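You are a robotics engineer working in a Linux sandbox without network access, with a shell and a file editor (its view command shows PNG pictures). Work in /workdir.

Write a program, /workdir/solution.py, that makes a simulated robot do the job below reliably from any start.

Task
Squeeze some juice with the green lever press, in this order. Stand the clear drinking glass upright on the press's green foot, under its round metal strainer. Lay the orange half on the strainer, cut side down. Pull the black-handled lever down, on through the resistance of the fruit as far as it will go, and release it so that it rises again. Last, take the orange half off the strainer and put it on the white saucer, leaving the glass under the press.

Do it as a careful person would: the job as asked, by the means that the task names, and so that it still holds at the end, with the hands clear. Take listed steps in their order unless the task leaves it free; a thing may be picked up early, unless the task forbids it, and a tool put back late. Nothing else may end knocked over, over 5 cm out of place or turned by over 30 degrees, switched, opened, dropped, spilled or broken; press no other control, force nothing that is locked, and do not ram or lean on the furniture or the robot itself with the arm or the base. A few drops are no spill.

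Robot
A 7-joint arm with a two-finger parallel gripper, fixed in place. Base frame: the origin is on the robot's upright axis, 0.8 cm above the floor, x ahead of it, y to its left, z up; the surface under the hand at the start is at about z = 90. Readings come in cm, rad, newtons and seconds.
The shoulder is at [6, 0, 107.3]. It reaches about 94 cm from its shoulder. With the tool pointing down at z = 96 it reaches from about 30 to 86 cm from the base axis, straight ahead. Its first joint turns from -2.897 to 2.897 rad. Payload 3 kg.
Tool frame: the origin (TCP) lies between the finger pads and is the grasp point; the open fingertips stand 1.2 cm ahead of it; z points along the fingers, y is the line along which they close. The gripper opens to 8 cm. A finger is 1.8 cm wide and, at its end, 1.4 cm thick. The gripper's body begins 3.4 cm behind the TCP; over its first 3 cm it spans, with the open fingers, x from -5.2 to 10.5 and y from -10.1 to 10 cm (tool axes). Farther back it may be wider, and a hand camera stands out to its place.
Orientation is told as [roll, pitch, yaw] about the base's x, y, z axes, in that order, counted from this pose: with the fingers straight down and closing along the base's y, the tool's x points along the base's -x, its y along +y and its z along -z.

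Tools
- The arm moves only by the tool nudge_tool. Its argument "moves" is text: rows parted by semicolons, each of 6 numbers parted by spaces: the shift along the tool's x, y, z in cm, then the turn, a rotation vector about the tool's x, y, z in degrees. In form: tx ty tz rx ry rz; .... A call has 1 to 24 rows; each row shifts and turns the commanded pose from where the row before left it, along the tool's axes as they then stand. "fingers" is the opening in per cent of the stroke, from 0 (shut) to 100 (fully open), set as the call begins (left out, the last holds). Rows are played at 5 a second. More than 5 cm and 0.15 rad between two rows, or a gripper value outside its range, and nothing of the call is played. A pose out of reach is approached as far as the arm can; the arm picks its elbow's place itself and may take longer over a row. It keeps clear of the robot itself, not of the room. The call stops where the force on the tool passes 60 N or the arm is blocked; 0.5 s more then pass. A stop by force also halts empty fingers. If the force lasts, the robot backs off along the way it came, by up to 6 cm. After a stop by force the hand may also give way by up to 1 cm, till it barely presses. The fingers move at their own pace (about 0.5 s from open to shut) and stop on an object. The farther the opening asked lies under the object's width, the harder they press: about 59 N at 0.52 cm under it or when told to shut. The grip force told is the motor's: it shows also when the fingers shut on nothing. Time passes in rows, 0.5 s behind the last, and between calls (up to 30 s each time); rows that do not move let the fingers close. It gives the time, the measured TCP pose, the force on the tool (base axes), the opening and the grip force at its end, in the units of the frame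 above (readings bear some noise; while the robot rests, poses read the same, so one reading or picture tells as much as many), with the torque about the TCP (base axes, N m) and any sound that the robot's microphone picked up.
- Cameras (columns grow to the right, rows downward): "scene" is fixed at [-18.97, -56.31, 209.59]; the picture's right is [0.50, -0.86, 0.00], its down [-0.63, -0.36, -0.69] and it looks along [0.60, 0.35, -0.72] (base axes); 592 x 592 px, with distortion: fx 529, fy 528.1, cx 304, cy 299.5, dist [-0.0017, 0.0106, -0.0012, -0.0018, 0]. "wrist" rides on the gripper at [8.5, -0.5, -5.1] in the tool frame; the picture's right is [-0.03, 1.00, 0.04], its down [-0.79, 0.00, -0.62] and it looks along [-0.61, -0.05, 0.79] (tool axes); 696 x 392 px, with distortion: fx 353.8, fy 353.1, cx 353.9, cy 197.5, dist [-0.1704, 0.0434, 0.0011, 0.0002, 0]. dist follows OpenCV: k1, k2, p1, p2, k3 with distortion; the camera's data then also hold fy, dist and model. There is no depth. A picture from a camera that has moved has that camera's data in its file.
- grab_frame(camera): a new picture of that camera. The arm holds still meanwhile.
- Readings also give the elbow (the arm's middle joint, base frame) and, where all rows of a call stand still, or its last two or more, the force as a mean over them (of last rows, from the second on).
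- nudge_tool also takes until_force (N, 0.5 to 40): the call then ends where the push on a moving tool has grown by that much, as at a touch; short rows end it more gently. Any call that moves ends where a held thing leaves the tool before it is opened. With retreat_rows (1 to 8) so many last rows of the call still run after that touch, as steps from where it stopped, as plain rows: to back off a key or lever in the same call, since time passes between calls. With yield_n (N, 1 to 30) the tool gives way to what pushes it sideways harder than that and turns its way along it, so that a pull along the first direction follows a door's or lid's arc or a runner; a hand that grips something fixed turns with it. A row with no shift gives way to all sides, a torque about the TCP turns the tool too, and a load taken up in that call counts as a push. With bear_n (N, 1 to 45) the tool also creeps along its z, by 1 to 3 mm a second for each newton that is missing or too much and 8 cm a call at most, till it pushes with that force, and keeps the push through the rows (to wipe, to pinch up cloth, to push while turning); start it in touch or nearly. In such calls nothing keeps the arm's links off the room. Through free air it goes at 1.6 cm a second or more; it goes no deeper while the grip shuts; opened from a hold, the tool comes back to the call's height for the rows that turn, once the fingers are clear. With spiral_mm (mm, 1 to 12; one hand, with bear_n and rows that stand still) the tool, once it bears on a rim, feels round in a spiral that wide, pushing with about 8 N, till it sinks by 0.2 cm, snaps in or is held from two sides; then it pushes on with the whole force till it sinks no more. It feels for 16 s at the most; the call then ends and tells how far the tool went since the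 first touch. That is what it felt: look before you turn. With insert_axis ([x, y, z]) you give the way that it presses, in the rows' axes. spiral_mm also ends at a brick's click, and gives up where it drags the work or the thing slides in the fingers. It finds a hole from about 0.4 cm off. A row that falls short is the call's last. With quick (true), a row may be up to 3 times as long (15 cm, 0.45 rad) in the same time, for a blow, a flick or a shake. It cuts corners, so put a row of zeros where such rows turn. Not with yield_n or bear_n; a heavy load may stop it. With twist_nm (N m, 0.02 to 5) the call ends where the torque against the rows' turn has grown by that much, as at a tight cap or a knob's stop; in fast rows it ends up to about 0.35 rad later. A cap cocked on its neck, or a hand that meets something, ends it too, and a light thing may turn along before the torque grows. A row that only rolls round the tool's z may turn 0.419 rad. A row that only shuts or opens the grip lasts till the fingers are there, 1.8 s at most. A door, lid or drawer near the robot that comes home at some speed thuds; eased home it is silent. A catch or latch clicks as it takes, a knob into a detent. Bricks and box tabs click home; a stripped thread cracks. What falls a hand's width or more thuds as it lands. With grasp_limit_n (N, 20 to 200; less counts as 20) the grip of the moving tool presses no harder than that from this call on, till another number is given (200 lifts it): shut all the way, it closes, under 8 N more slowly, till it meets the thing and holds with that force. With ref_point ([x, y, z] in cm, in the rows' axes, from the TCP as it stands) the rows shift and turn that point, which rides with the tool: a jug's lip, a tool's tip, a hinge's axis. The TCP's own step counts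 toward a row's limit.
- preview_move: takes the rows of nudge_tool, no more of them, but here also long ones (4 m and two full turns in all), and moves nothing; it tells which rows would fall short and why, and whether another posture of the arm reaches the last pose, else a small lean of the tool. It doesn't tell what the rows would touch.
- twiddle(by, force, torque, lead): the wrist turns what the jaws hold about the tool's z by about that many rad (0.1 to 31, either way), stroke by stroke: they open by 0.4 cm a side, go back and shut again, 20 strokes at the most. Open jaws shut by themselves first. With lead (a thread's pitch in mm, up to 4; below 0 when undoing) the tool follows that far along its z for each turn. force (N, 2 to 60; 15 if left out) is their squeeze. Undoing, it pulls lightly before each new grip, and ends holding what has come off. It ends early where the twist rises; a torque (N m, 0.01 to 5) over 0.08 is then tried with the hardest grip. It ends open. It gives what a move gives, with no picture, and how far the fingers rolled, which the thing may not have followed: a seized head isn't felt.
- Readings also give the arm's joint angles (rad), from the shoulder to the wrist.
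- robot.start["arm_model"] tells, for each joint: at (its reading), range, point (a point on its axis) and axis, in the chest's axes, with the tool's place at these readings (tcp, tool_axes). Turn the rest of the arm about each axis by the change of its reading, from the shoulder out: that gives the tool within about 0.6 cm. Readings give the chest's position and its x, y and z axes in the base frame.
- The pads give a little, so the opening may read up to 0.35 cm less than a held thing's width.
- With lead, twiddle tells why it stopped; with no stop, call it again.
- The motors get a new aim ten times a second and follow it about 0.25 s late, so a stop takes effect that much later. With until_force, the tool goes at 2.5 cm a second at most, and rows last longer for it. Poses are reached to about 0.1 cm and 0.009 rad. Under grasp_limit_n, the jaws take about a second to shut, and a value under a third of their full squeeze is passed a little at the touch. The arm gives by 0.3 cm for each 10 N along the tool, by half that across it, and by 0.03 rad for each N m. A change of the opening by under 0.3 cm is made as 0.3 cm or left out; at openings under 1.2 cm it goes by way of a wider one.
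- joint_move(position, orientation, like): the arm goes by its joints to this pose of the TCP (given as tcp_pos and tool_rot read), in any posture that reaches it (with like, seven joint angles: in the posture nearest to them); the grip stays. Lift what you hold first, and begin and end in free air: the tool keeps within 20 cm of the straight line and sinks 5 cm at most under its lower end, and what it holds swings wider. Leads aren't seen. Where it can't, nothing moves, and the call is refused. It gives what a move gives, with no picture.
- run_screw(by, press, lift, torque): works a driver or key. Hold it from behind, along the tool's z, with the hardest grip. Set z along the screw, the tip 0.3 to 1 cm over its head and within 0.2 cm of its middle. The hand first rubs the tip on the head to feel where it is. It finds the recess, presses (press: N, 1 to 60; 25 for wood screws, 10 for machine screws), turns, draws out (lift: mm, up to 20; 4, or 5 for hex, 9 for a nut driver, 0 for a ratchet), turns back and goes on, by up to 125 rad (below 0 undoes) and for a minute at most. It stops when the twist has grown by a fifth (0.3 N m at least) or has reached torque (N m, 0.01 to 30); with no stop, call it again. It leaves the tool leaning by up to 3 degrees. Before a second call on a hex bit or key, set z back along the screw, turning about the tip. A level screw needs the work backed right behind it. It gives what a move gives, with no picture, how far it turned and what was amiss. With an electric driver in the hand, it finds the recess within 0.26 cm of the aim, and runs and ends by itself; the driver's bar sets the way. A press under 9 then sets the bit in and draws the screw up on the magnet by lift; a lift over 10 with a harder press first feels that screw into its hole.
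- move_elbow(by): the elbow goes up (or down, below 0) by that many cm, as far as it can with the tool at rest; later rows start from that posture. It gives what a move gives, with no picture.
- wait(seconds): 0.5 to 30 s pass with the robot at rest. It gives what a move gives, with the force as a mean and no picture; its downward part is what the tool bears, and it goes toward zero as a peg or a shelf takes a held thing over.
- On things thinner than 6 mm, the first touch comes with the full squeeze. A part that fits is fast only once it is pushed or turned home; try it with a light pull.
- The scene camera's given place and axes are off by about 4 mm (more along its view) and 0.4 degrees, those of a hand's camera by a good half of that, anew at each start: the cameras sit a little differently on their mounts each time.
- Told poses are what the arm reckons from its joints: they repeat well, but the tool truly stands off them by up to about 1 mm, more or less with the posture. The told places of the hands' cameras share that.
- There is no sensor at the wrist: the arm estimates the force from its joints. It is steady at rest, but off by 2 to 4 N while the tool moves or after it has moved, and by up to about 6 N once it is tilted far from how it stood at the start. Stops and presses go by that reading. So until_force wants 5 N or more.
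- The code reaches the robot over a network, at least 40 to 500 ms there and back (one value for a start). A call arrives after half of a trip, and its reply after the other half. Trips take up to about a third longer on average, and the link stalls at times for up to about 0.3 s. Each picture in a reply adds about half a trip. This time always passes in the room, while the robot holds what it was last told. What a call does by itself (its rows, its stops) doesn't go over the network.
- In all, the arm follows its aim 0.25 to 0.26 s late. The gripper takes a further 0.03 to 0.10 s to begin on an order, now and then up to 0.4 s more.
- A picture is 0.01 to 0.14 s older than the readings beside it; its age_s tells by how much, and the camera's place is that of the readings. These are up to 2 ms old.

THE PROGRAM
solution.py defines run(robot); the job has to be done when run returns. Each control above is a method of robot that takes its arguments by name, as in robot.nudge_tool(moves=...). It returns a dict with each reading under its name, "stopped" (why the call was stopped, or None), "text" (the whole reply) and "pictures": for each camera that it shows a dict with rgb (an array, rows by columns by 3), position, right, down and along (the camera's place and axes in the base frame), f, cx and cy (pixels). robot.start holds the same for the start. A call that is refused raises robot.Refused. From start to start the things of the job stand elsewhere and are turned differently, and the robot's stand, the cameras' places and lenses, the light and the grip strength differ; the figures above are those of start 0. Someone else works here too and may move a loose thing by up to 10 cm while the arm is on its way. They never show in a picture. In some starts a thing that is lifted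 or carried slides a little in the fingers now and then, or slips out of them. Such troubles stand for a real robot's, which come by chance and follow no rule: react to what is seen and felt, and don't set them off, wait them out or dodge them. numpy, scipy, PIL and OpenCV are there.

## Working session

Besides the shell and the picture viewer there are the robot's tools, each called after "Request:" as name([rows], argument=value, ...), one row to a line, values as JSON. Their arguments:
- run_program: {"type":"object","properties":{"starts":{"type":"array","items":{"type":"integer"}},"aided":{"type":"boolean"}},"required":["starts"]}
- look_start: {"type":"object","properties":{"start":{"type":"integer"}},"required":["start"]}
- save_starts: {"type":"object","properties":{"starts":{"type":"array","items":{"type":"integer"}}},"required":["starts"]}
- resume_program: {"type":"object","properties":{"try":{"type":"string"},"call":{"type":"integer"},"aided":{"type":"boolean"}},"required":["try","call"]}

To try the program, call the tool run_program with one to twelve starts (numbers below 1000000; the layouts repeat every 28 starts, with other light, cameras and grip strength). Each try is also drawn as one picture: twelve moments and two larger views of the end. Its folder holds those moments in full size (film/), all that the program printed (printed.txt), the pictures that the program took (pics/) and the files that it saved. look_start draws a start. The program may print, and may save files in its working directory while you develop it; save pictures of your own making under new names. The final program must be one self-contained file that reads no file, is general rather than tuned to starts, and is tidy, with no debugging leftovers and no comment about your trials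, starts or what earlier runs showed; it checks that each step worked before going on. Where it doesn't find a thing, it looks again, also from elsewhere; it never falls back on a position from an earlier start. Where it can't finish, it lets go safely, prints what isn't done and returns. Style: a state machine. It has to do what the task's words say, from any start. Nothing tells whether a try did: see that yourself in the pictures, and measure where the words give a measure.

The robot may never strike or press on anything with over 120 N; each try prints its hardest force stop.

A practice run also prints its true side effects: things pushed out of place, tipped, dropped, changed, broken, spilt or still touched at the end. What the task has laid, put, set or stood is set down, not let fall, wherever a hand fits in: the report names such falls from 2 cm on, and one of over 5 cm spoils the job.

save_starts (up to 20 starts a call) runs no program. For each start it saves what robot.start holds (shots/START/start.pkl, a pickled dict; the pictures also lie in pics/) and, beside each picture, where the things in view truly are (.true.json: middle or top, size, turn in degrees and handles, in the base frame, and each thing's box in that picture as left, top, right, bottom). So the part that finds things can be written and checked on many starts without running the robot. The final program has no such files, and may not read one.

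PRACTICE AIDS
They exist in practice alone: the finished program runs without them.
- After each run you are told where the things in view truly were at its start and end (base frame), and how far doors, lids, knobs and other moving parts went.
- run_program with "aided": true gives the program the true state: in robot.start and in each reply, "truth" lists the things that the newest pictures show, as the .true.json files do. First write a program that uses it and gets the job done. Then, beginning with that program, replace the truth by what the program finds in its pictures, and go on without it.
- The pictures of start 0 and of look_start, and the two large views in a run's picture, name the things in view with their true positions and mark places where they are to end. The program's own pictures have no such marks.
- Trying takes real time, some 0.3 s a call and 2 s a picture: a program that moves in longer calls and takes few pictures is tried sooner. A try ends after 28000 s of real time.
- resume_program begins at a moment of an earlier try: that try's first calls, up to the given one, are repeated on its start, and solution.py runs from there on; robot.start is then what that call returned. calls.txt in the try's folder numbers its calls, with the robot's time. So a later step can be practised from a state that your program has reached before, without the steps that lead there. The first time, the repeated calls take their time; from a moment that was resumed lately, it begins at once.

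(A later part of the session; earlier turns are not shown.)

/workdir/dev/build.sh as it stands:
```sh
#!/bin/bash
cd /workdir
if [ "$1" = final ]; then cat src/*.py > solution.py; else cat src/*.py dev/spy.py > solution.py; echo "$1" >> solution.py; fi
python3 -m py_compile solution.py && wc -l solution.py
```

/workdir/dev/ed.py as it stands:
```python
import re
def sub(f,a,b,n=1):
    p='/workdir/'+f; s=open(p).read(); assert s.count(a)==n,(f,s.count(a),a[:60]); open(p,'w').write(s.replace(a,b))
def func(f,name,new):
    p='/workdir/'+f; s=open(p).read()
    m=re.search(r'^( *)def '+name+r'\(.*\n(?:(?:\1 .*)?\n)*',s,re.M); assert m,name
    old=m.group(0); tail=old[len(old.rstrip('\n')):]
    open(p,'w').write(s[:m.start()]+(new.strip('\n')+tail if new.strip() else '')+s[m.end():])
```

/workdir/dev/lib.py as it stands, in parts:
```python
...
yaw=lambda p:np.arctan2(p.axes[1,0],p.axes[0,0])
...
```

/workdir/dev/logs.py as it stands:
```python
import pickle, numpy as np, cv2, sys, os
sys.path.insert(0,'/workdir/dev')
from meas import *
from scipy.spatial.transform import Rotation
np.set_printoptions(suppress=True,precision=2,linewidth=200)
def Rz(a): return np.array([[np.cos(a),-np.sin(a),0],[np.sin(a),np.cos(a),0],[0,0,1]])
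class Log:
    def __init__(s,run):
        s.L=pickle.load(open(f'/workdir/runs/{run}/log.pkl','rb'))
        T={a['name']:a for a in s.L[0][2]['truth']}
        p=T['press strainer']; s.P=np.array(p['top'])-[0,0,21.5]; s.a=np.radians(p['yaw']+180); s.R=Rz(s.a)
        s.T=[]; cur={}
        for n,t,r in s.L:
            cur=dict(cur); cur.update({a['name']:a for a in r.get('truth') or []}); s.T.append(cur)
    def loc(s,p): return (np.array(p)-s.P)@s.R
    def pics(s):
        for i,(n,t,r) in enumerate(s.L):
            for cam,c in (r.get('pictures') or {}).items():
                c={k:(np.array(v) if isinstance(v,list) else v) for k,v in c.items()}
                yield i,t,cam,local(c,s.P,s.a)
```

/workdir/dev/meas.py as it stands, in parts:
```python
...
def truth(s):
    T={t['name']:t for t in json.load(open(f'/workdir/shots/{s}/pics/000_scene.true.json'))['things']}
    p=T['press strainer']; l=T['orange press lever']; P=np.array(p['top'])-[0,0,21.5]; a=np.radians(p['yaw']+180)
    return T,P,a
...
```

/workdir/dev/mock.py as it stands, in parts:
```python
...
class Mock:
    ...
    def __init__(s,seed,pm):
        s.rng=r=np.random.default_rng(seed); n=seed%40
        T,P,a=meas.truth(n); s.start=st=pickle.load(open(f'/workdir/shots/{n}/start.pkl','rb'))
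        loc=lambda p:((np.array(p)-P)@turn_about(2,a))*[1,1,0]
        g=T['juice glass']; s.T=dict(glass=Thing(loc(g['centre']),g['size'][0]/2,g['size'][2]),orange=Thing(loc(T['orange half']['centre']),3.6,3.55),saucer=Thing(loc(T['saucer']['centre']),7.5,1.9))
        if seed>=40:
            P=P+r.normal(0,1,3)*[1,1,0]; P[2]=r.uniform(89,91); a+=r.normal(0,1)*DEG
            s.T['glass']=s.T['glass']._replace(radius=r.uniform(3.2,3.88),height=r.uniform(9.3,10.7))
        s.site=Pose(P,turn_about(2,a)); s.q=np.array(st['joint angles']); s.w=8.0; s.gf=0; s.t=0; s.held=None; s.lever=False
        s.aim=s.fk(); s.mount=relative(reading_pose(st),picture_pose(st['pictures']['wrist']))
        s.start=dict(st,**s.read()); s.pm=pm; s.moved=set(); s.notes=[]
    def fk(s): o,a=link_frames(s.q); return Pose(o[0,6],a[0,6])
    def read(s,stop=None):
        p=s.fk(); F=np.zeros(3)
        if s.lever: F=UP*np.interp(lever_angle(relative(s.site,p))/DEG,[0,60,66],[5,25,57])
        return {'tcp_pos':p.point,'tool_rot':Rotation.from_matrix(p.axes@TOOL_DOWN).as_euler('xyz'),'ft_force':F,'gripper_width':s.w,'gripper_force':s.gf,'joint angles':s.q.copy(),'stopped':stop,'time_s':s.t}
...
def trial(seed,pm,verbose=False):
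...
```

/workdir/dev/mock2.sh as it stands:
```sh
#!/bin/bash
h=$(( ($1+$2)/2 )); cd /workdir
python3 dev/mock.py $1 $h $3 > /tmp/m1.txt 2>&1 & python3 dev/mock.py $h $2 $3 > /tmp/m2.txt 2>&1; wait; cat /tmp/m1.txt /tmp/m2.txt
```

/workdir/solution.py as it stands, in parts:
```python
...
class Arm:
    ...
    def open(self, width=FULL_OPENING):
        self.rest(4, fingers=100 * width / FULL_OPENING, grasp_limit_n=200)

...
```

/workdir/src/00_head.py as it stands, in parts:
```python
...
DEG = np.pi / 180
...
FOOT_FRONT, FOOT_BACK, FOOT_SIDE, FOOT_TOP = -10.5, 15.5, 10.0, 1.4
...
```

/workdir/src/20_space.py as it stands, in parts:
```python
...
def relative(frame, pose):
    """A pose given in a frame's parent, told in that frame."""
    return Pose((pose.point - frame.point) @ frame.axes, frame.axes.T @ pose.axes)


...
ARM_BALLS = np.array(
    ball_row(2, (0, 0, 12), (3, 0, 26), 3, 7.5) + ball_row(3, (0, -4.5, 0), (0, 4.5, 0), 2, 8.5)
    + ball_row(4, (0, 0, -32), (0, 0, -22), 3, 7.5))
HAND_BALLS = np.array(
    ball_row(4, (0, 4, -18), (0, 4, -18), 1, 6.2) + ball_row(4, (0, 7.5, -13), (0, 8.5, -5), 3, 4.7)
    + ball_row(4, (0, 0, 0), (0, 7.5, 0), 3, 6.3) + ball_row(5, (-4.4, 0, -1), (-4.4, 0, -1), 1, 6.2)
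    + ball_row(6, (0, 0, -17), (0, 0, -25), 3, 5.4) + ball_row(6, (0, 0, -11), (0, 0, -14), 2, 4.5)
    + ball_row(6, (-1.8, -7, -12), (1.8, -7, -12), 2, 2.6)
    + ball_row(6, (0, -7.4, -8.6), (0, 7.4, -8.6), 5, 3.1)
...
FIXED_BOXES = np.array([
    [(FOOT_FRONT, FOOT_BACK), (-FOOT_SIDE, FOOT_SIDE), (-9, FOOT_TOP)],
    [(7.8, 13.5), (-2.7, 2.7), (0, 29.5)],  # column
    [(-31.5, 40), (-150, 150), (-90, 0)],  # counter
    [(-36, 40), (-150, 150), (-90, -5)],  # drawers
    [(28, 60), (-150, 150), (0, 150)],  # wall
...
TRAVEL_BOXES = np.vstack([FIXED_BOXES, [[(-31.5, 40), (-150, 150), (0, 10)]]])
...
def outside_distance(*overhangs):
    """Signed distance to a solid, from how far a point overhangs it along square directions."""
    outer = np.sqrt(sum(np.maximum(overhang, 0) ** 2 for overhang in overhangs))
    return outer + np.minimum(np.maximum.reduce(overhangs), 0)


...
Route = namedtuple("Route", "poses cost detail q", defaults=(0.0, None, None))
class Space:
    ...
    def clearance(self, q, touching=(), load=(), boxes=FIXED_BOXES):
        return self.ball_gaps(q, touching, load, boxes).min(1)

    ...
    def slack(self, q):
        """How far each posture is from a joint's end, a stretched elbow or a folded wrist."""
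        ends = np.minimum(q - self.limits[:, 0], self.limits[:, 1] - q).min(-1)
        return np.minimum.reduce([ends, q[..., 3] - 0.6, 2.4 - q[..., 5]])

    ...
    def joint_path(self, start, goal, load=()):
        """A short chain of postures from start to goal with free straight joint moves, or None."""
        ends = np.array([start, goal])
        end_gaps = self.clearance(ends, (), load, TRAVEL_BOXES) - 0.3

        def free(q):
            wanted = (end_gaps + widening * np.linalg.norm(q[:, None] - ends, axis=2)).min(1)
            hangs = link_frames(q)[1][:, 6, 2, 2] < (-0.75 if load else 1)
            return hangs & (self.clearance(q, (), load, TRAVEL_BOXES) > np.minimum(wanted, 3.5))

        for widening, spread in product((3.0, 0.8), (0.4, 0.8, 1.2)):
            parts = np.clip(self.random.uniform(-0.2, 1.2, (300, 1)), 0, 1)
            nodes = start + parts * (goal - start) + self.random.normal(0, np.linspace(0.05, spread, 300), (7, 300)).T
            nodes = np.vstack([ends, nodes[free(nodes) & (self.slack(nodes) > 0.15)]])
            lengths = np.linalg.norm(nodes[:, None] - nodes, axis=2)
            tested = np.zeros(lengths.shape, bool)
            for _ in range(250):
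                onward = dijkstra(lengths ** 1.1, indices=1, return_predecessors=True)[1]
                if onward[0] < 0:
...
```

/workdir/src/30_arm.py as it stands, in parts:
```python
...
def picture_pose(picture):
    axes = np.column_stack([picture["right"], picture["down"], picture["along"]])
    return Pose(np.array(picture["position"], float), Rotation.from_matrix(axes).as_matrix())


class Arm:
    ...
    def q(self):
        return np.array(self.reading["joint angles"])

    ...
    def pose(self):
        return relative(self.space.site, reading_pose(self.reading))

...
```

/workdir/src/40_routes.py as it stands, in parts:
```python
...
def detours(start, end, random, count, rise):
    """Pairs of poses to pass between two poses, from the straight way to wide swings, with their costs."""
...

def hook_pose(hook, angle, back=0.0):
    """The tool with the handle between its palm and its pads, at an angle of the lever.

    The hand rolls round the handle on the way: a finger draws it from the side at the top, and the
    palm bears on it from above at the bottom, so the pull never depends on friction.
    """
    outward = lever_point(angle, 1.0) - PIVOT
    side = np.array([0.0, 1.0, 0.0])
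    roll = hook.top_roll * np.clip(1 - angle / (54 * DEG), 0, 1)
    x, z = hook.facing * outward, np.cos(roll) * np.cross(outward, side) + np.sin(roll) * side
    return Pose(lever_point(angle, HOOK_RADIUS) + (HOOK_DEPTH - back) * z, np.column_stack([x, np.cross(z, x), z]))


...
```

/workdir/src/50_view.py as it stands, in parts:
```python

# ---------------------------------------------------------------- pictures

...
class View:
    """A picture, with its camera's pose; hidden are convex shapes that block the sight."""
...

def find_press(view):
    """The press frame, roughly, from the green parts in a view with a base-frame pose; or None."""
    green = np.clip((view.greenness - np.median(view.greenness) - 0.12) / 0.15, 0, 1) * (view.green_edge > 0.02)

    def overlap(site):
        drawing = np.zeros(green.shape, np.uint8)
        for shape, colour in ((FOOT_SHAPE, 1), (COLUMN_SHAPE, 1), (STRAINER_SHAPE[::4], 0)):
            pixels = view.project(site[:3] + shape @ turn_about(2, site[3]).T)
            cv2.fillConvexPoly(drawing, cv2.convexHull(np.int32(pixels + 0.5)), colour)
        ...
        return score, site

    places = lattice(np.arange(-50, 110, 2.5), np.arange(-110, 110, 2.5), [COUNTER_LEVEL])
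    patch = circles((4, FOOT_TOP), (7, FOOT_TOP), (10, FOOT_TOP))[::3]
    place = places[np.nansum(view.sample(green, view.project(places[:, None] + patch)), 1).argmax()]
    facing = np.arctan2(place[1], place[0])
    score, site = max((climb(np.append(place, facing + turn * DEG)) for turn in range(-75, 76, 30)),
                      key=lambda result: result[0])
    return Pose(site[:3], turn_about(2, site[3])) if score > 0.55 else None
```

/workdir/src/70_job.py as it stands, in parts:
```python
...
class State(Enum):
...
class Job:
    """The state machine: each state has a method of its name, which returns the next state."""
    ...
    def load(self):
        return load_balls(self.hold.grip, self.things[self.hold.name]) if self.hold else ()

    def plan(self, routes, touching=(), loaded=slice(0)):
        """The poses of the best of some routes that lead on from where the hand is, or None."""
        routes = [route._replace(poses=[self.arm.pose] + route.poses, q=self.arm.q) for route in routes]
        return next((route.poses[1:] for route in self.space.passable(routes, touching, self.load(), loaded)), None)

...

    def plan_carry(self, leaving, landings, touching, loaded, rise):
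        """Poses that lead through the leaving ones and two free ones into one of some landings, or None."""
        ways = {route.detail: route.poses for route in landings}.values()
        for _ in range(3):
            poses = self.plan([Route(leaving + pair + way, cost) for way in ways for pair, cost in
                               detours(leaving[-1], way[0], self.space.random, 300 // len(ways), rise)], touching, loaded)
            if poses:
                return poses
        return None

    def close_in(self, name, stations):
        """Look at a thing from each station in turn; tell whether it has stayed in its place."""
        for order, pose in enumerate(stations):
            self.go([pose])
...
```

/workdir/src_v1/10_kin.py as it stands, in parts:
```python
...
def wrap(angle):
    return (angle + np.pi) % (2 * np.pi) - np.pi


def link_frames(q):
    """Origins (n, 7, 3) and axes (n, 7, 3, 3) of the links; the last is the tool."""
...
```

View /workdir/v/a.png

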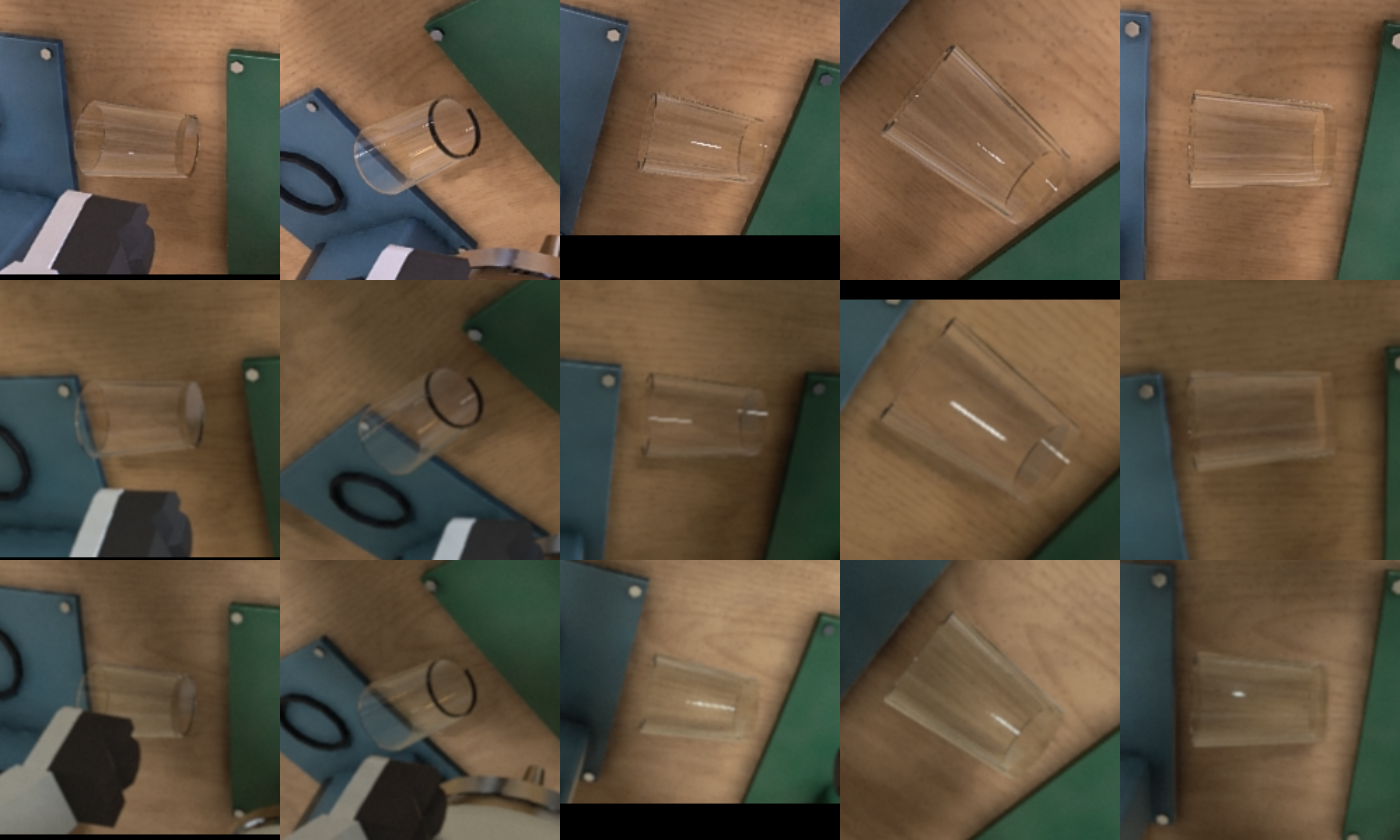

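```bash
cd /workdir && cat dev/slides.py | head -30; grep -h "touch True" runs/01[3-9]*/out.txt | python3 -c "
import sys,re,numpy as np
z=[]
for l in sys.stdin:
    m=re.findall(r'\[([^\]]*)\]',l)
    if len(m)==4: z.append((float(m[1].split()[2]),int(l.split()[-1]),round(float(m[3].split()[2]))))
z=np.array(z)
for g in (1,2,0,21,22):
    k=z[z[:,2]==g]; print(g,len(k),np.percentile(k[:,0],[0,10,50,90,100]),np.sort(k[:,1])[-8:])
"; tail -12 dev/mock.py
```

```text
import sys,glob; sys.path.insert(0,'/workdir/dev')
from lib import *
for run in sys.argv[1:]:
    try: g=Log(run.split('/')[-1])
    except Exception as e: continue
    last=None
    for i,(n,t,r) in enumerate(g.L):
        if 'tcp_pos' not in r or 'gripper_force' not in r or 'ft_force' not in r: continue
        if 'left the' in (r['stopped'] or '') and last: print(run,i,t,'LEFT',last[0],'t since grasp %.1f'%(r['time_s']-t0),'hand moved',g.loc(r['tcp_pos'])-p0)
        if r['gripper_force']>5 and 4.8<r['gripper_width']<7.9:
            p=reading_pose(r); tr={x['name']:x for x in r.get('truth') or []}
            name=min(('juice glass','orange half'),key=lambda k:np.linalg.norm(g.T[i][k]['centre']-p.point))
            if name not in tr: continue
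            d=(tr[name]['centre']-p.point)@turn_about(2,heading_of(p))
            if not last: t0=r['time_s']; p0=g.loc(r['tcp_pos'])
            elif np.linalg.norm(d-last[1])>0.27 and not r['stopped']: print(run,i,t,name,'slide',d-last[1],'tilt',tr[name].get('tilt'),'t %.1f'%(r['time_s']-t0),r['gripper_width'])
            last=(name,d)
        else: last=None
1 98 [0.78 0.85 0.89 0.96 1.53] [0. 0. 0. 0. 0. 0. 0. 1.]
2 43 [0.66  0.852 0.89  0.93  1.57 ] [0. 0. 0. 0. 0. 1. 1. 2.]
0 7 [0.81 0.84 0.9  1.61 1.61] [0. 0. 0. 0. 0. 0. 0.]
21 2 [0.87  0.874 0.89  0.906 0.91 ] [0. 0.]
22 46 [0.79  0.81  0.86  0.895 0.98 ] [0. 0. 0. 0. 0. 0. 0. 0.]
            setattr(job,n,g)
    out=io.StringIO(); T0={n:t.base[:2].round(0) for n,t in m.T.items()}
    with contextlib.redirect_stdout(sys.stdout if verbose else out): job.run()
    L=out.getvalue().splitlines(); notes=list(dict.fromkeys(m.notes))
    bad=len(L)>1 or any(n[0] in 'HSJ' for n in notes)
    if bad or verbose: print(seed,'FAIL' if L and L[-1][0]=='N' else 'ok',f'{m.t:.0f}s cpu {sum(cpu.values()):.0f}',*T0.values(),notes,{l[:70]:L.count(l) for l in L[:-1]},flush=True)
    return m,job,cpu
if __name__=='__main__':
    a=sys.argv; C=[]
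    for seed in (range(int(a[1]),int(a[2])) if ',' not in a[1] else map(int,a[1].strip(',').split(','))):
        m,j,c=trial(seed,float(a[3]),len(a)>4); C.append((m.t,sum(c.values())))
    print('median/max time,cpu',np.median(C,0),np.max(C,0))
```

```bash
cd /workdir && cat > dev/expo.py <<'E'
import sys; sys.path.insert(0,'/workdir/dev')
import mock
from mock import *
path=[]
w=Mock.watch
def watch(s):
    w(s)
    if s.held=='glass' and s.state=='STAGE_GLASS':
        p=relative(s.site,s.fk()); path.append(p.point+p.axes@s.off)
Mock.watch=watch
Job.slide_glass=lambda s:State.DONE
R=[]
for seed in range(28):
    path.clear(); m,j,c=trial(seed,0)
    P=np.vstack([np.linspace(a,b,10,endpoint=False) for a,b in zip(path,path[1:])]); ds=np.linalg.norm(np.diff(P,axis=0),axis=1); P=P[:-1]
    d=outside_distance(abs(P[:,0]-2.5)-13,abs(P[:,1])-10); d2=outside_distance(abs(P[:,0]-3)-13,abs(P[:,1]+38.5)-12.5); d3=np.hypot(*(P-m.T['saucer'].base)[:,:2].T)
    R.append((ds.sum(),ds[(d>0.8)&(d<3)].sum(),ds[(d2>0.5)&(d2<3)].sum(),ds[d3<10.3].sum(),P[:,2].max()))
R=np.array(R); print(R.T.round(1)); print(R.mean(0))
E
python3 dev/expo.py
```

```text
[[38.9 31.2 18.8 41.1 19.8 32.2 29.9 24.1 20.1 40.3 27.6 36.5 30.5 35.4 20.8 19.1 26.8 24.9 21.2 41.7 41.1 26.2 31.3 16.  16.2 18.1 29.2 39.4]
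 [ 2.3  2.4  2.8  3.1  3.1  2.7 10.5  3.3  2.3  2.5  3.   3.  12.9  3.6  2.4  3.   3.4  2.6  8.9  5.7  2.8  2.5 12.2  2.4  6.4  2.5  4.3  5.2]
 [ 9.4  0.   0.   0.   0.   0.   0.   0.   0.   9.3  0.   0.   0.   0.   0.   0.   0.   0.   0.   0.   0.   0.   0.   0.   0.   0.   0.   0. ]
 [ 0.   0.   0.   0.   0.   0.   0.   0.   0.   0.   0.   0.   0.   0.   0.   0.   0.   0.   0.   0.   0.   0.   0.   0.   0.   0.   0.   0. ]
 [ 3.5  3.6  3.5  3.8  3.5  3.5  3.5  3.5  3.5  3.7  3.5  3.5  3.5  3.5  3.5  3.6  3.5  3.5  3.5  3.8  3.5  3.5  3.5  3.5  3.5  3.5  3.5  3.6]]
[28.51  4.34  0.67  0.    3.54]
```

```bash
cd /workdir && cat > /tmp/e.py <<'E'
import sys; sys.path.insert(0,'/workdir/dev')
from ed import *
sub('src/40_routes.py','''def hook_pose(''','''def length_along_edge(poses):
    """How far a way runs just outside the press's foot, where a thing could not land flat."""
    corners = np.array([pose.point[:2] for pose in poses])
    x, y = np.linspace(corners[:-1], corners[1:], 40).T
    outside = outside_distance(np.maximum(FOOT_FRONT - x, x - FOOT_BACK), abs(y) - FOOT_SIDE)
    return (abs(outside - 2.2) < 1.7).mean(1) @ np.linalg.norm(np.diff(corners, axis=0), axis=1)


def hook_pose(''')
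func('src/70_job.py','plan_carry','''
    def plan_carry(self, leaving, landings, touching, loaded, rise):
        """Poses that lead through the leaving ones and two free ones into one of some landings, or None."""
        ways = {route.detail: route.poses for route in landings}.values()
        for _ in range(3):
            routes = [Route(leaving + pair + way, cost + 0.4 * length_along_edge(leaving + pair + way))
                      for way in ways
                      for pair, cost in detours(leaving[-1], way[0], self.space.random, 300 // len(ways), rise)]
            poses = self.plan(routes, touching, loaded)
            if poses:
                return poses
        return None
''')
E
python3 /tmp/e.py; python3 dev/expo.py; dev/mock2.sh 0 84 0.5
```

```text
[[38.9 31.  21.3 37.8 18.6 32.2 24.6 26.  20.1 41.  41.6 36.7 34.5 37.2 20.8 19.9 23.3 24.9 24.5 32.7 42.2 27.1 25.4 15.4 22.1 22.8 31.9 31. ]
 [ 2.3  2.4  2.3  2.4  2.4  2.7  2.1  2.3  2.3  2.2  2.3  2.3  2.2  2.6  2.4  2.4  2.2  2.6  2.5  3.   2.5  2.4  2.2  2.3  2.3  2.3  3.2  2.7]
 [ 9.4  0.   0.   3.6  0.   0.   0.   0.   0.   8.9  0.   0.   0.   0.   0.   0.   0.   0.   0.   0.   0.   0.   0.   0.   0.   0.   0.   0. ]
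 [ 0.   0.   0.   0.   0.   0.   0.   0.   0.   0.   0.   0.   0.   0.   0.   0.   0.   0.   0.   0.   0.   0.   0.   0.   0.   0.   0.   0. ]
 [ 3.5  3.6  3.5  3.6  3.6  3.5  3.5  3.6  3.5  3.7  3.6  3.5  4.1  3.7  3.5  3.6  3.9  3.5  3.7  3.7  3.5  3.5  3.5  3.5  3.7  3.5  4.   3.6]]
[28.77  2.42  0.78  0.    3.62]
4 ok 316s cpu 8 [  1. -18.] [-21.  19.] [ 0. 21.] ['glass->[  4. -21.]', 'orange->[-15.  12.]', 'saucer->[ 9. 23.]'] {'SERVE_ORANGE: the saucer is not to be seen where it was': 1}
27 ok 306s cpu 12 [-18. -27.] [-20.  19.] [-5. 19.] ['glass->[-16. -22.]', 'orange->[-25.  24.]'] {'STAGE_GLASS: no free way to the foot for the glass': 1}
38 ok 315s cpu 9 [-18. -20.] [-21.  19.] [-1. 17.] ['saucer->[ 7. 19.]', 'orange->[-14.  21.]'] {'SERVE_ORANGE: the saucer is not to be seen where it was': 1}
median/max time,cpu [238.71   7.35] [316.16  11.81]
51 ok 265s cpu 11 [-24. -30.] [-21.  20.] [ 6. 19.] ['glass->[-15. -27.]', 'orange->[-21.  11.]', 'saucer->[15. 22.]'] {'INSPECT: no free way for the arm': 1}
57 ok 225s cpu 6 [-12. -23.] [-21.  19.] [ 1. 18.] ['JOINTCARRY'] {}
77 ok 243s cpu 9 [-15. -40.] [-22.  20.] [-4. 24.] ['glass->[-16. -44.]', 'HIT INSPECT ball44'] {}
median/max time,cpu [240.6    7.17] [265.05  11.76]
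```

```bash
cd /workdir && python3 dev/mock.py 77,51 0 0.5 v | cut -c1-150; python3 - <<'E'
import sys; sys.path.insert(0,'/workdir/dev')
from lib import *
B=np.vstack([ARM_BALLS,HAND_BALLS]); print(len(B),B[43:46])
E
```

```text
 0 FIND_PRESS [ 56.64   8.56 130.59] 0 [ 0.15 -0.1   0.01  1.58  0.    1.66  0.17]
 3 SURVEY [-23.31  -7.37  40.92] -1 [ 0.11 -0.53 -0.05  1.98 -0.02  1.68  0.07]
 21 TAKE_GLASS [-13. -16.  29.] 45 [ 0.83 -0.49 -0.84  2.11 -0.28  1.28 -0.7 ]
 46 STAGE_GLASS [-16.08 -43.82   8.75] -50 [ 0.88  0.68 -1.45  2.35  1.32  0.43 -0.67]
 64 SLIDE_GLASS [-5.69 -4.77 10.4 ] 40 [ 1.74  0.04 -1.78  2.45  1.93  0.74 -2.39]
 76 INSPECT [-7.3  -4.56 14.  ] 32 [ 2.    0.37 -2.02  2.54  2.09  0.82 -2.19]
 87 TAKE_ORANGE [-13.    0.   33.1] 0 [ 1.1  -0.58 -0.7   2.16 -0.52  1.2   0.56]
 102 LOAD_ORANGE [-21.94  19.56   2.1 ] 0 [ 0.69 -0.   -0.08  2.6  -0.84  0.3   1.38]
 125 INSPECT [-6.89  5.79 34.64] -40 [ 0.59 -0.15 -0.19  1.87 -0.4   1.25  1.18]
 130 HOOK_LEVER [-13.    0.   33.1] 0 [ 1.12 -0.59 -0.71  2.16 -0.53  1.21  0.57]
 147 PULL_LEVER [-2.66  1.99 59.61] -85 [ 2.   -0.79 -1.42  1.3   0.64  1.35  1.5 ]
 181 RELEASE_LEVER [-24.25   0.    26.76] 0 [ 1.4  -0.95 -0.81  2.33 -0.6   1.6   0.84]
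 196 INSPECT [-1.93 -6.97 59.9 ] -85 [ 2.03 -0.84 -1.5   1.09  0.61  1.55  1.55]
 202 TAKE_ORANGE [-13.   -0.   33.1] 0 [ 1.51 -0.84 -0.9   2.12 -0.83  1.41  0.78]
 215 SERVE_ORANGE [ 0.07  0.15 23.6 ] 0 [ 0.51 -0.03 -0.34  2.07 -0.11  0.7   0.22]
 239 INSPECT [-9.69 20.72 16.54] 30 [ 0.76 -0.03 -0.23  2.27 -0.01  0.5   0.01]
Done: the juice is in the glass under the press, and the orange half is on the saucer.
77 ok 243s cpu 9 [-15. -40.] [-22.  20.] [-4. 24.] ['glass->[-16. -44.]', 'HIT INSPECT ball44'] {}
 0 FIND_PRESS [ 57.03   5.21 130.6 ] 0 [ 0.06 -0.1   0.04  1.58  0.01  1.66  0.1 ]
 0 SURVEY [-59.56 -24.61  41.15] -91 [ 0.06 -0.1   0.04  1.58  0.01  1.66  0.1 ]
 21 TAKE_GLASS [-13. -16.  29.] 45 [ 0.89  0.35 -0.05  1.32  0.16  1.47 -1.54]
 40 STAGE_GLASS [-15.66 -27.1    8.72] 20 [ 0.63  0.56  0.02  1.58  0.66  0.95 -1.67]
 56 SLIDE_GLASS [-5.6  -4.69 10.41] 40 [ 0.61  0.44  0.3   1.86  1.18  1.06 -2.15]
 68 INSPECT [-7.89 -6.62 20.51] 40 [ 0.57  0.29  0.27  1.83  1.12  1.2  -2.  ]
 76 TAKE_ORANGE [-13.    0.   33.1] 0 [ 1.7  -0.14 -0.6   1.89  0.06  1.11 -0.5 ]
 95 LOAD_ORANGE [-20.94  10.62   2.1 ] 0 [ 1.65 -0.04 -0.32  2.7   0.8   0.13 -1.04]
 118 INSPECT [-7.    0.   37.64] 0 [ 1.39  0.01 -0.29  1.66  0.21  1.12 -0.54]
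 120 HOOK_LEVER [-13.   -0.   33.1] 0 [ 1.47 -0.13 -0.38  1.89  0.1   1.11 -0.53]
 136 PULL_LEVER [-1.57 -1.73 60.05] 122 [ 1.7   0.03 -0.43  1.54 -1.82  0.78 -1.05]
 170 RELEASE_LEVER [-24.25   0.    26.76] 0 [ 1.61 -0.28 -0.54  2.09 -0.17  1.33 -0.45]
 184 INSPECT [-5.74  6.06 58.36] 122 [ 1.78 -0.18 -0.31  1.81 -1.89  1.01 -1.04]
 191 TAKE_ORANGE [-13.   -0.   33.1] 0 [ 2.14 -0.22 -0.98  1.89 -0.07  1.11 -0.41]
 206 SERVE_ORANGE [ 0.03 -0.04 23.6 ] 0 [ 0.89  0.24  0.3   1.74  0.12  0.81 -0.48]
 236 INSPECT [ 9.23 18.29 16.54] 30 [ 0.99  0.5   0.53  1.59  0.01  0.79 -0.68]
INSPECT: no free way for the arm
 236 RECOVER [ 9.23 18.29 16.54] 30 [ 0.99  0.5   0.53  1.59  0.01  0.79 -0.68]
 242 SURVEY [ 6.2  16.54 23.04] 30 [ 0.92  0.36  0.56  1.62  0.08  0.91 -0.73]
Done: the juice is in the glass under the press, and the orange half is on the saucer.
51 ok 265s cpu 11 [-24. -30.] [-21.  20.] [ 6. 19.] ['glass->[-15. -27.]', 'orange->[-21.  11.]', 'saucer->[15. 22.]'] {}
median/max time,cpu [253.87  10.24] [265.05  11.15]
45 [[ 6.   0.  -4.7  0.3  1. ]
 [ 6.   0.   4.7  0.3  1. ]]
```

```bash
cd /workdir && cat > dev/t5.py <<'E'
import sys; sys.path.insert(0,'/workdir/dev')
from mock import *
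w=Mock.watch
def watch(s):
    n=len(s.notes); w(s)
    if (s.state=='INSPECT' and s.t<87): 
        p=relative(s.site,s.fk()); print(round(s.t,1),p.point,p.axes[:,2],s.sp.clearance(s.q).round(1),s.sp.slack(s.q).round(2),s.notes[n:])
Mock.watch=watch
m,j,c=trial(77,0.5); print(j.space.limits.T)
E
python3 dev/t5.py | head -44
```

```text
77 ok 243s cpu 9 [-15. -40.] [-22.  20.] [-4. 24.] ['glass->[-16. -44.]', 'HIT INSPECT ball44'] {'76.1 [-6.48 -4.9  14.94] [ 0.77  0.48 -0.42] [3.4] 0.52 []': 1, '76.1 [-5.68 -5.3  15.87] [ 0.78  0.48 -0.4 ] [3.2] 0.54 []': 1, '76.1 [-4.9  -5.75 16.79] [ 0.79  0.48 -0.38] [1.8] 0.57 []': 1, '76.1 [-4.13 -6.27 17.7 ] [ 0.8   0.48 -0.36] [0.4] 0.59 []': 1, "76.1 [-3.39 -6.84 18.6 ] [ 0.81  0.48 -0.34] [-0.8] 0.61 ['HIT INSPECT": 1, "77.4 [-2.59 -6.66 19.19] [ 0.79  0.5  -0.36] [-1.4] 0.65 ['HIT INSPECT": 1, "77.4 [-1.83 -6.52 19.8 ] [ 0.77  0.52 -0.37] [-1.4] 0.69 ['HIT INSPECT": 1, "77.4 [-1.1  -6.42 20.44] [ 0.75  0.54 -0.39] [-0.8] 0.72 ['HIT INSPECT": 1, '77.4 [-0.4  -6.39 21.12] [ 0.72  0.55 -0.41] [-0.1] 0.76 []': 1, '77.4 [ 0.26 -6.41 21.84] [ 0.7   0.57 -0.43] [0.6] 0.79 []': 1, '78.7 [ 0.87 -6.49 22.56] [ 0.68  0.57 -0.45] [1.4] 0.83 []': 1, '78.7 [ 1.46 -6.64 23.36] [ 0.66  0.58 -0.48] [2.2] 0.86 []': 1, '78.7 [ 2.03 -6.87 24.25] [ 0.64  0.58 -0.5 ] [3.] 0.9 []': 1, '78.7 [ 2.57 -7.2  25.23] [ 0.63  0.58 -0.52] [4.] 0.93 []': 1, '78.7 [ 3.07 -7.61 26.31] [ 0.62  0.58 -0.54] [4.8] 0.97 []': 1, '80.0 [ 2.69 -7.13 26.02] [ 0.57  0.61 -0.56] [4.8] 0.98 []': 1, '80.0 [ 2.26 -6.72 25.96] [ 0.52  0.63 -0.58] [4.6] 0.99 []': 1, '80.0 [ 1.79 -6.43 26.12] [ 0.47  0.64 -0.6 ] [4.3] 1.0 []': 1, '80.0 [ 1.29 -6.25 26.49] [ 0.43  0.66 -0.62] [4.] 1.01 []': 1, '80.0 [ 0.77 -6.22 27.05] [ 0.4   0.66 -0.63] [3.7] 1.02 []': 1, '81.3 [ 0.23 -6.33 27.8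 ] [ 0.37  0.66 -0.65] [3.5] 1.03 []': 1, '81.3 [-0.32 -6.62 28.71] [ 0.35  0.66 -0.67] [3.5] 1.04 []': 1, '81.3 [-0.88 -7.08 29.78] [ 0.33  0.65 -0.68] [3.8] 1.05 []': 1, '81.3 [-1.45 -7.73 30.99] [ 0.33  0.64 -0.7 ] [4.4] 1.06 []': 1, '81.3 [-2.03 -8.57 32.33] [ 0.33  0.62 -0.72] [5.5] 1.06 []': 1, '82.6 [-2.65 -9.58 33.79] [ 0.34  0.59 -0.73] [6.6] 1.07 []': 1, '82.6 [ -3.29 -10.8   35.37] [ 0.35  0.57 -0.75] [7.5] 1.08 []': 1, '82.6 [ -3.97 -12.23  37.05] [ 0.38  0.53 -0.76] [8.5] 1.09 []': 1, '82.6 [ -4.71 -13.87  38.85] [ 0.42  0.5  -0.76] [7.9] 1.1 []': 1, '82.6 [ -5.53 -15.72  40.73] [ 0.46  0.45 -0.77] [7.1] 1.06 []': 1, '83.9 [ -6.28 -11.73  39.01] [ 0.4   0.43 -0.81] [9.6] 1.06 []': 1, '83.9 [-7.29 -7.99 37.14] [ 0.35  0.4  -0.85] [8.5] 1.02 []': 1, '83.9 [-8.55 -4.52 35.14] [ 0.29  0.36 -0.89] [6.8] 0.97 []': 1, '83.9 [-10.03  -1.33  33.05] [ 0.24  0.32 -0.92] [7.] 0.92 []': 1, '83.9 [-11.71   1.55  30.87] [ 0.2   0.26 -0.94] [8.6] 0.87 []': 1, '85.2 [-12.01   1.27  31.27] [ 0.22  0.21 -0.95] [9.1] 0.88 []': 1, '85.2 [-12.28   0.97  31.7 ] [ 0.23  0.16 -0.96] [9.3] 0.88 []': 1, '85.2 [-12.54   0.66  32.14] [ 0.25  0.11 -0.96] [9.6] 0.88 []': 1, '85.2 [-12.78   0.34  32.61] [ 0.27  0.05 -0.96] [9.9] 0.88 []': 1, '85.2 [-13.    0.   33.1] [ 0.29 -0.   -0.96] [10.2] 0.88 []': 1, '86.7 [-13.    0.   33.1] [ 0.29 -0.   -0.96] [10.2] 0.88 []': 1}
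[[-2.86 -1.73 -2.86  0.1  -2.86 -0.58 -3.65]
 [ 2.86  1.73  2.86  3.04  2.86  3.12  2.08]]
```

```bash
cd /workdir && cat > /tmp/e.py <<'E'
import sys; sys.path.insert(0,'/workdir/dev')
from ed import *
sub('src/20_space.py','''        ends = np.array([start, goal])
        end_gaps = self.clearance(ends, (), load, TRAVEL_BOXES) - 0.3

        def free(q):
            wanted = (end_gaps + widening * np.linalg.norm(q[:, None] - ends, axis=2)).min(1)
            hangs = link_frames(q)[1][:, 6, 2, 2] < (-0.75 if load else 1)
            return hangs & (self.clearance(q, (), load, TRAVEL_BOXES) > np.minimum(wanted, 3.5))

''','''        def gaps(q):
            return np.array([self.clearance(q, (), load, boxes) for boxes in (FIXED_BOXES, TRAVEL_BOXES)])

        def free(q):
            wanted = (end_gaps[:, None] + widening * np.linalg.norm(q[:, None] - ends, axis=2)).min(2)
            hangs = link_frames(q)[1][:, 6, 2, 2] < (-0.75 if load else 1)
            return hangs & (gaps(q) > np.minimum(wanted, 3.5)).all(0)

        ends = np.array([start, goal])
        end_gaps = gaps(ends) - 0.3
''')
E
python3 /tmp/e.py; dev/mock2.sh 40 180 0.5
```

```text
Still running in the background as job /tmp/bash_jobs.1000/9e1e71156d99 (pid 6183).
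```

```bash
cat /tmp/bash_jobs.1000/9e1e71156d99/std* | cut -c1-260
```

```text
51 ok 265s cpu 14 [-24. -30.] [-21.  20.] [ 6. 19.] ['glass->[-15. -27.]', 'orange->[-21.  11.]', 'saucer->[15. 22.]'] {'INSPECT: no free way for the arm': 1}
57 ok 225s cpu 6 [-12. -23.] [-21.  19.] [ 1. 18.] ['JOINTCARRY'] {}
91 ok 306s cpu 11 [-24. -30.] [-21.  20.] [ 6. 19.] ['saucer->[15. 20.]'] {'SERVE_ORANGE: the saucer is not to be seen where it was': 1}
105 ok 316s cpu 8 [-18.  -2.] [-21.  21.] [11. 17.] ['saucer->[19. 21.]'] {'SERVE_ORANGE: the saucer is not to be seen where it was': 1}
median/max time,cpu [239.95   7.49] [315.87  14.97]
124 ok 302s cpu 8 [  1. -18.] [-21.  19.] [ 0. 21.] ['saucer->[ 7. 22.]'] {'SERVE_ORANGE: the saucer is not to be seen where it was': 1}
151 ok 309s cpu 9 [-19. -35.] [-21.  20.] [ 2. 18.] ['glass->[-15. -32.]', 'saucer->[10. 21.]', 'orange->[-24.  13.]'] {'SERVE_ORANGE: the saucer is not to be seen where it was': 1}
156 ok 309s cpu 9 [ -4. -20.] [-22.  20.] [ 4. 23.] ['orange->[-16.  19.]', 'saucer->[12. 20.]'] {'SERVE_ORANGE: the saucer is not to be seen where it was': 1}
164 ok 320s cpu 9 [  1. -18.] [-21.  19.] [ 0. 21.] ['glass->[ -6. -18.]', 'orange->[-22.  13.]', 'saucer->[ 7. 19.]'] {'SERVE_ORANGE: the saucer is not to be seen where it was': 1}
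167 ok 327s cpu 12 [-17.  -2.] [-22.  21.] [-5. 19.] ['glass->[-24.  -6.]', 'saucer->[ 3. 23.]'] {'SERVE_ORANGE: the saucer is not to be seen where it was': 1}
178 ok 328s cpu 13 [-15. -13.] [-22.  20.] [-1. 22.] ['glass->[-22. -14.]', 'saucer->[ 7. 22.]'] {'SERVE_ORANGE: the saucer is not to be seen where it was': 1}
median/max time,cpu [239.64   7.78] [327.5   19.59]
```

```bash
cd /workdir && dev/build.sh final && (python3 -m pyflakes solution.py 2>&1 | head); awk 'length>120{print FILENAME": "FNR": "length}' src/*.py; python3 - <<'E'
import re,ast
s=open('/workdir/solution.py').read(); t=ast.parse(s)
names=set()
for n in ast.walk(t):
    if isinstance(n,(ast.FunctionDef,ast.ClassDef)): names.add(n.name)
    if isinstance(n,ast.Name) and isinstance(n.ctx,ast.Store): names.add(n.id)
    if isinstance(n,ast.alias): names.add(n.asname or n.name)
    if isinstance(n,ast.Attribute) and isinstance(n.ctx,ast.Store): names.add(n.attr)
print([n for n in names if len(re.findall(r'\b'+re.escape(n)+r'\b',s))<2])
E
```

```text
1418 solution.py
python3.13: No module named pyflakes
src/60_eyes.py: 31: 121
src/60_eyes.py: 65: 123
src/60_eyes.py: 77: 121
src/60_eyes.py: 129: 125
src/60_eyes.py: 141: 121
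src/70_job.py: 187: 123
['take_orange', 'recover', 'serve_orange', 'take_glass', 'hook_lever', 'load_orange', 'pull_lever', 'stage_glass', 'inspect', 'release_lever', 'slide_glass', 'survey']
```

Request:
save_starts(starts=[5000,5001,5002,5003,5004,5005,5006,5007,5008,5009,5010,5011,5012,5013,5014,5015,5016,5017,5018,5019])

```text
shots/5000: start.pkl, pics/000_scene.true.json, pics/000_wrist.true.json
shots/5001: start.pkl, pics/000_scene.true.json, pics/000_wrist.true.json
shots/5002: start.pkl, pics/000_scene.true.json, pics/000_wrist.true.json
shots/5003: start.pkl, pics/000_scene.true.json, pics/000_wrist.true.json
shots/5004: start.pkl, pics/000_scene.true.json, pics/000_wrist.true.json
shots/5005: start.pkl, pics/000_scene.true.json, pics/000_wrist.true.json
shots/5006: start.pkl, pics/000_scene.true.json, pics/000_wrist.true.json
shots/5007: start.pkl, pics/000_scene.true.json, pics/000_wrist.true.json
shots/5008: start.pkl, pics/000_scene.true.json, pics/000_wrist.true.json
shots/5009: start.pkl, pics/000_scene.true.json, pics/000_wrist.true.json
shots/5010: start.pkl, pics/000_scene.true.json, pics/000_wrist.true.json
shots/5011: start.pkl, pics/000_scene.true.json, pics/000_wrist.true.json
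shots/5012: start.pkl, pics/000_scene.true.json, pics/000_wrist.true.json
shots/5013: start.pkl, pics/000_scene.true.json, pics/000_wrist.true.json
shots/5014: start.pkl, pics/000_scene.true.json, pics/000_wrist.true.json
shots/5015: start.pkl, pics/000_scene.true.json, pics/000_wrist.true.json
shots/5016: start.pkl, pics/000_scene.true.json, pics/000_wrist.true.json
shots/5017: start.pkl, pics/000_scene.true.json, pics/000_wrist.true.json
shots/5018: start.pkl, pics/000_scene.true.json, pics/000_wrist.true.json
shots/5019: start.pkl, pics/000_scene.true.json, pics/000_wrist.true.json
```

Request:
save_starts(starts=[5020,5021,5022,5023,5024,5025,5026,5027,5028,5029,5030,5031,5032,5033,5034,5035,5036,5037,5038,5039])

```text
shots/5020: start.pkl, pics/000_scene.true.json, pics/000_wrist.true.json
shots/5021: start.pkl, pics/000_scene.true.json, pics/000_wrist.true.json
shots/5022: start.pkl, pics/000_scene.true.json, pics/000_wrist.true.json
shots/5023: start.pkl, pics/000_scene.true.json, pics/000_wrist.true.json
shots/5024: start.pkl, pics/000_scene.true.json, pics/000_wrist.true.json
shots/5025: start.pkl, pics/000_scene.true.json, pics/000_wrist.true.json
shots/5026: start.pkl, pics/000_scene.true.json, pics/000_wrist.true.json
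shots/5027: start.pkl, pics/000_scene.true.json, pics/000_wrist.true.json
shots/5028: start.pkl, pics/000_scene.true.json, pics/000_wrist.true.json
shots/5029: start.pkl, pics/000_scene.true.json, pics/000_wrist.true.json
shots/5030: start.pkl, pics/000_scene.true.json, pics/000_wrist.true.json
shots/5031: start.pkl, pics/000_scene.true.json, pics/000_wrist.true.json
shots/5032: start.pkl, pics/000_scene.true.json, pics/000_wrist.true.json
shots/5033: start.pkl, pics/000_scene.true.json, pics/000_wrist.true.json
shots/5034: start.pkl, pics/000_scene.true.json, pics/000_wrist.true.json
shots/5035: start.pkl, pics/000_scene.true.json, pics/000_wrist.true.json
shots/5036: start.pkl, pics/000_scene.true.json, pics/000_wrist.true.json
shots/5037: start.pkl, pics/000_scene.true.json, pics/000_wrist.true.json
shots/5038: start.pkl, pics/000_scene.true.json, pics/000_wrist.true.json
shots/5039: start.pkl, pics/000_scene.true.json, pics/000_wrist.true.json
```

```bash
cd /workdir && cat > dev/t6.py <<'E'
from lib import *
import lib,re
src=open('/workdir/src/50_view.py').read(); src=src[src.index('def find_press'):].replace('if score > 0.55 else None',',score'); exec(src)
R=[]
for d in sorted(glob.glob('/workdir/shots/*')):
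    n=int(d.split('/')[-1])
    try: T,P,a=meas.truth(n)
    except Exception as e: print(n,'no truth',e); P=None
    p=pickle.load(open(d+'/start.pkl','rb'))['pictures']['scene']; s,score=find_press(View(p,picture_pose(p)))
    if P is None: print(score); continue
    g=T.get('juice glass',{}); o=T.get('orange half',{})
    R.append((n,score,np.linalg.norm((s.point-P)[:2]),abs(wrap(yaw(s)-a))/DEG,*g.get('size',[7,7,10])[::2],g.get('tilt',0),o['centre'][2]-P[2] if o else 1.4,np.linalg.norm(np.subtract(o['corners'][0],o['corners'][2])) if o else 7.2,P[2]))
R=np.array(R); print(len(R),R.min(0),R.max(0),sep='\n'); print(R[R[:,1].argsort()[:4]])
E
cd dev; python3 t6.py
```

```text
80
[ 0.    0.72  0.1   0.03  6.7   9.3   0.    1.4   7.21 89.  ]
[5039.      0.93    3.26    3.56    7.8    10.6     0.      1.5     7.37   91.  ]
[[5006.      0.72    1.28    2.45    7.8     9.5     0.      1.4     7.34   89.6 ]
 [  21.      0.72    3.26    1.09    7.4     9.4     0.      1.4     7.21   90.1 ]
 [5019.      0.78    1.04    0.1     7.2    10.4     0.      1.4     7.29   89.  ]
 [5015.      0.8     1.4     3.56    6.8    10.4     0.      1.4     7.27   89.2 ]]
```

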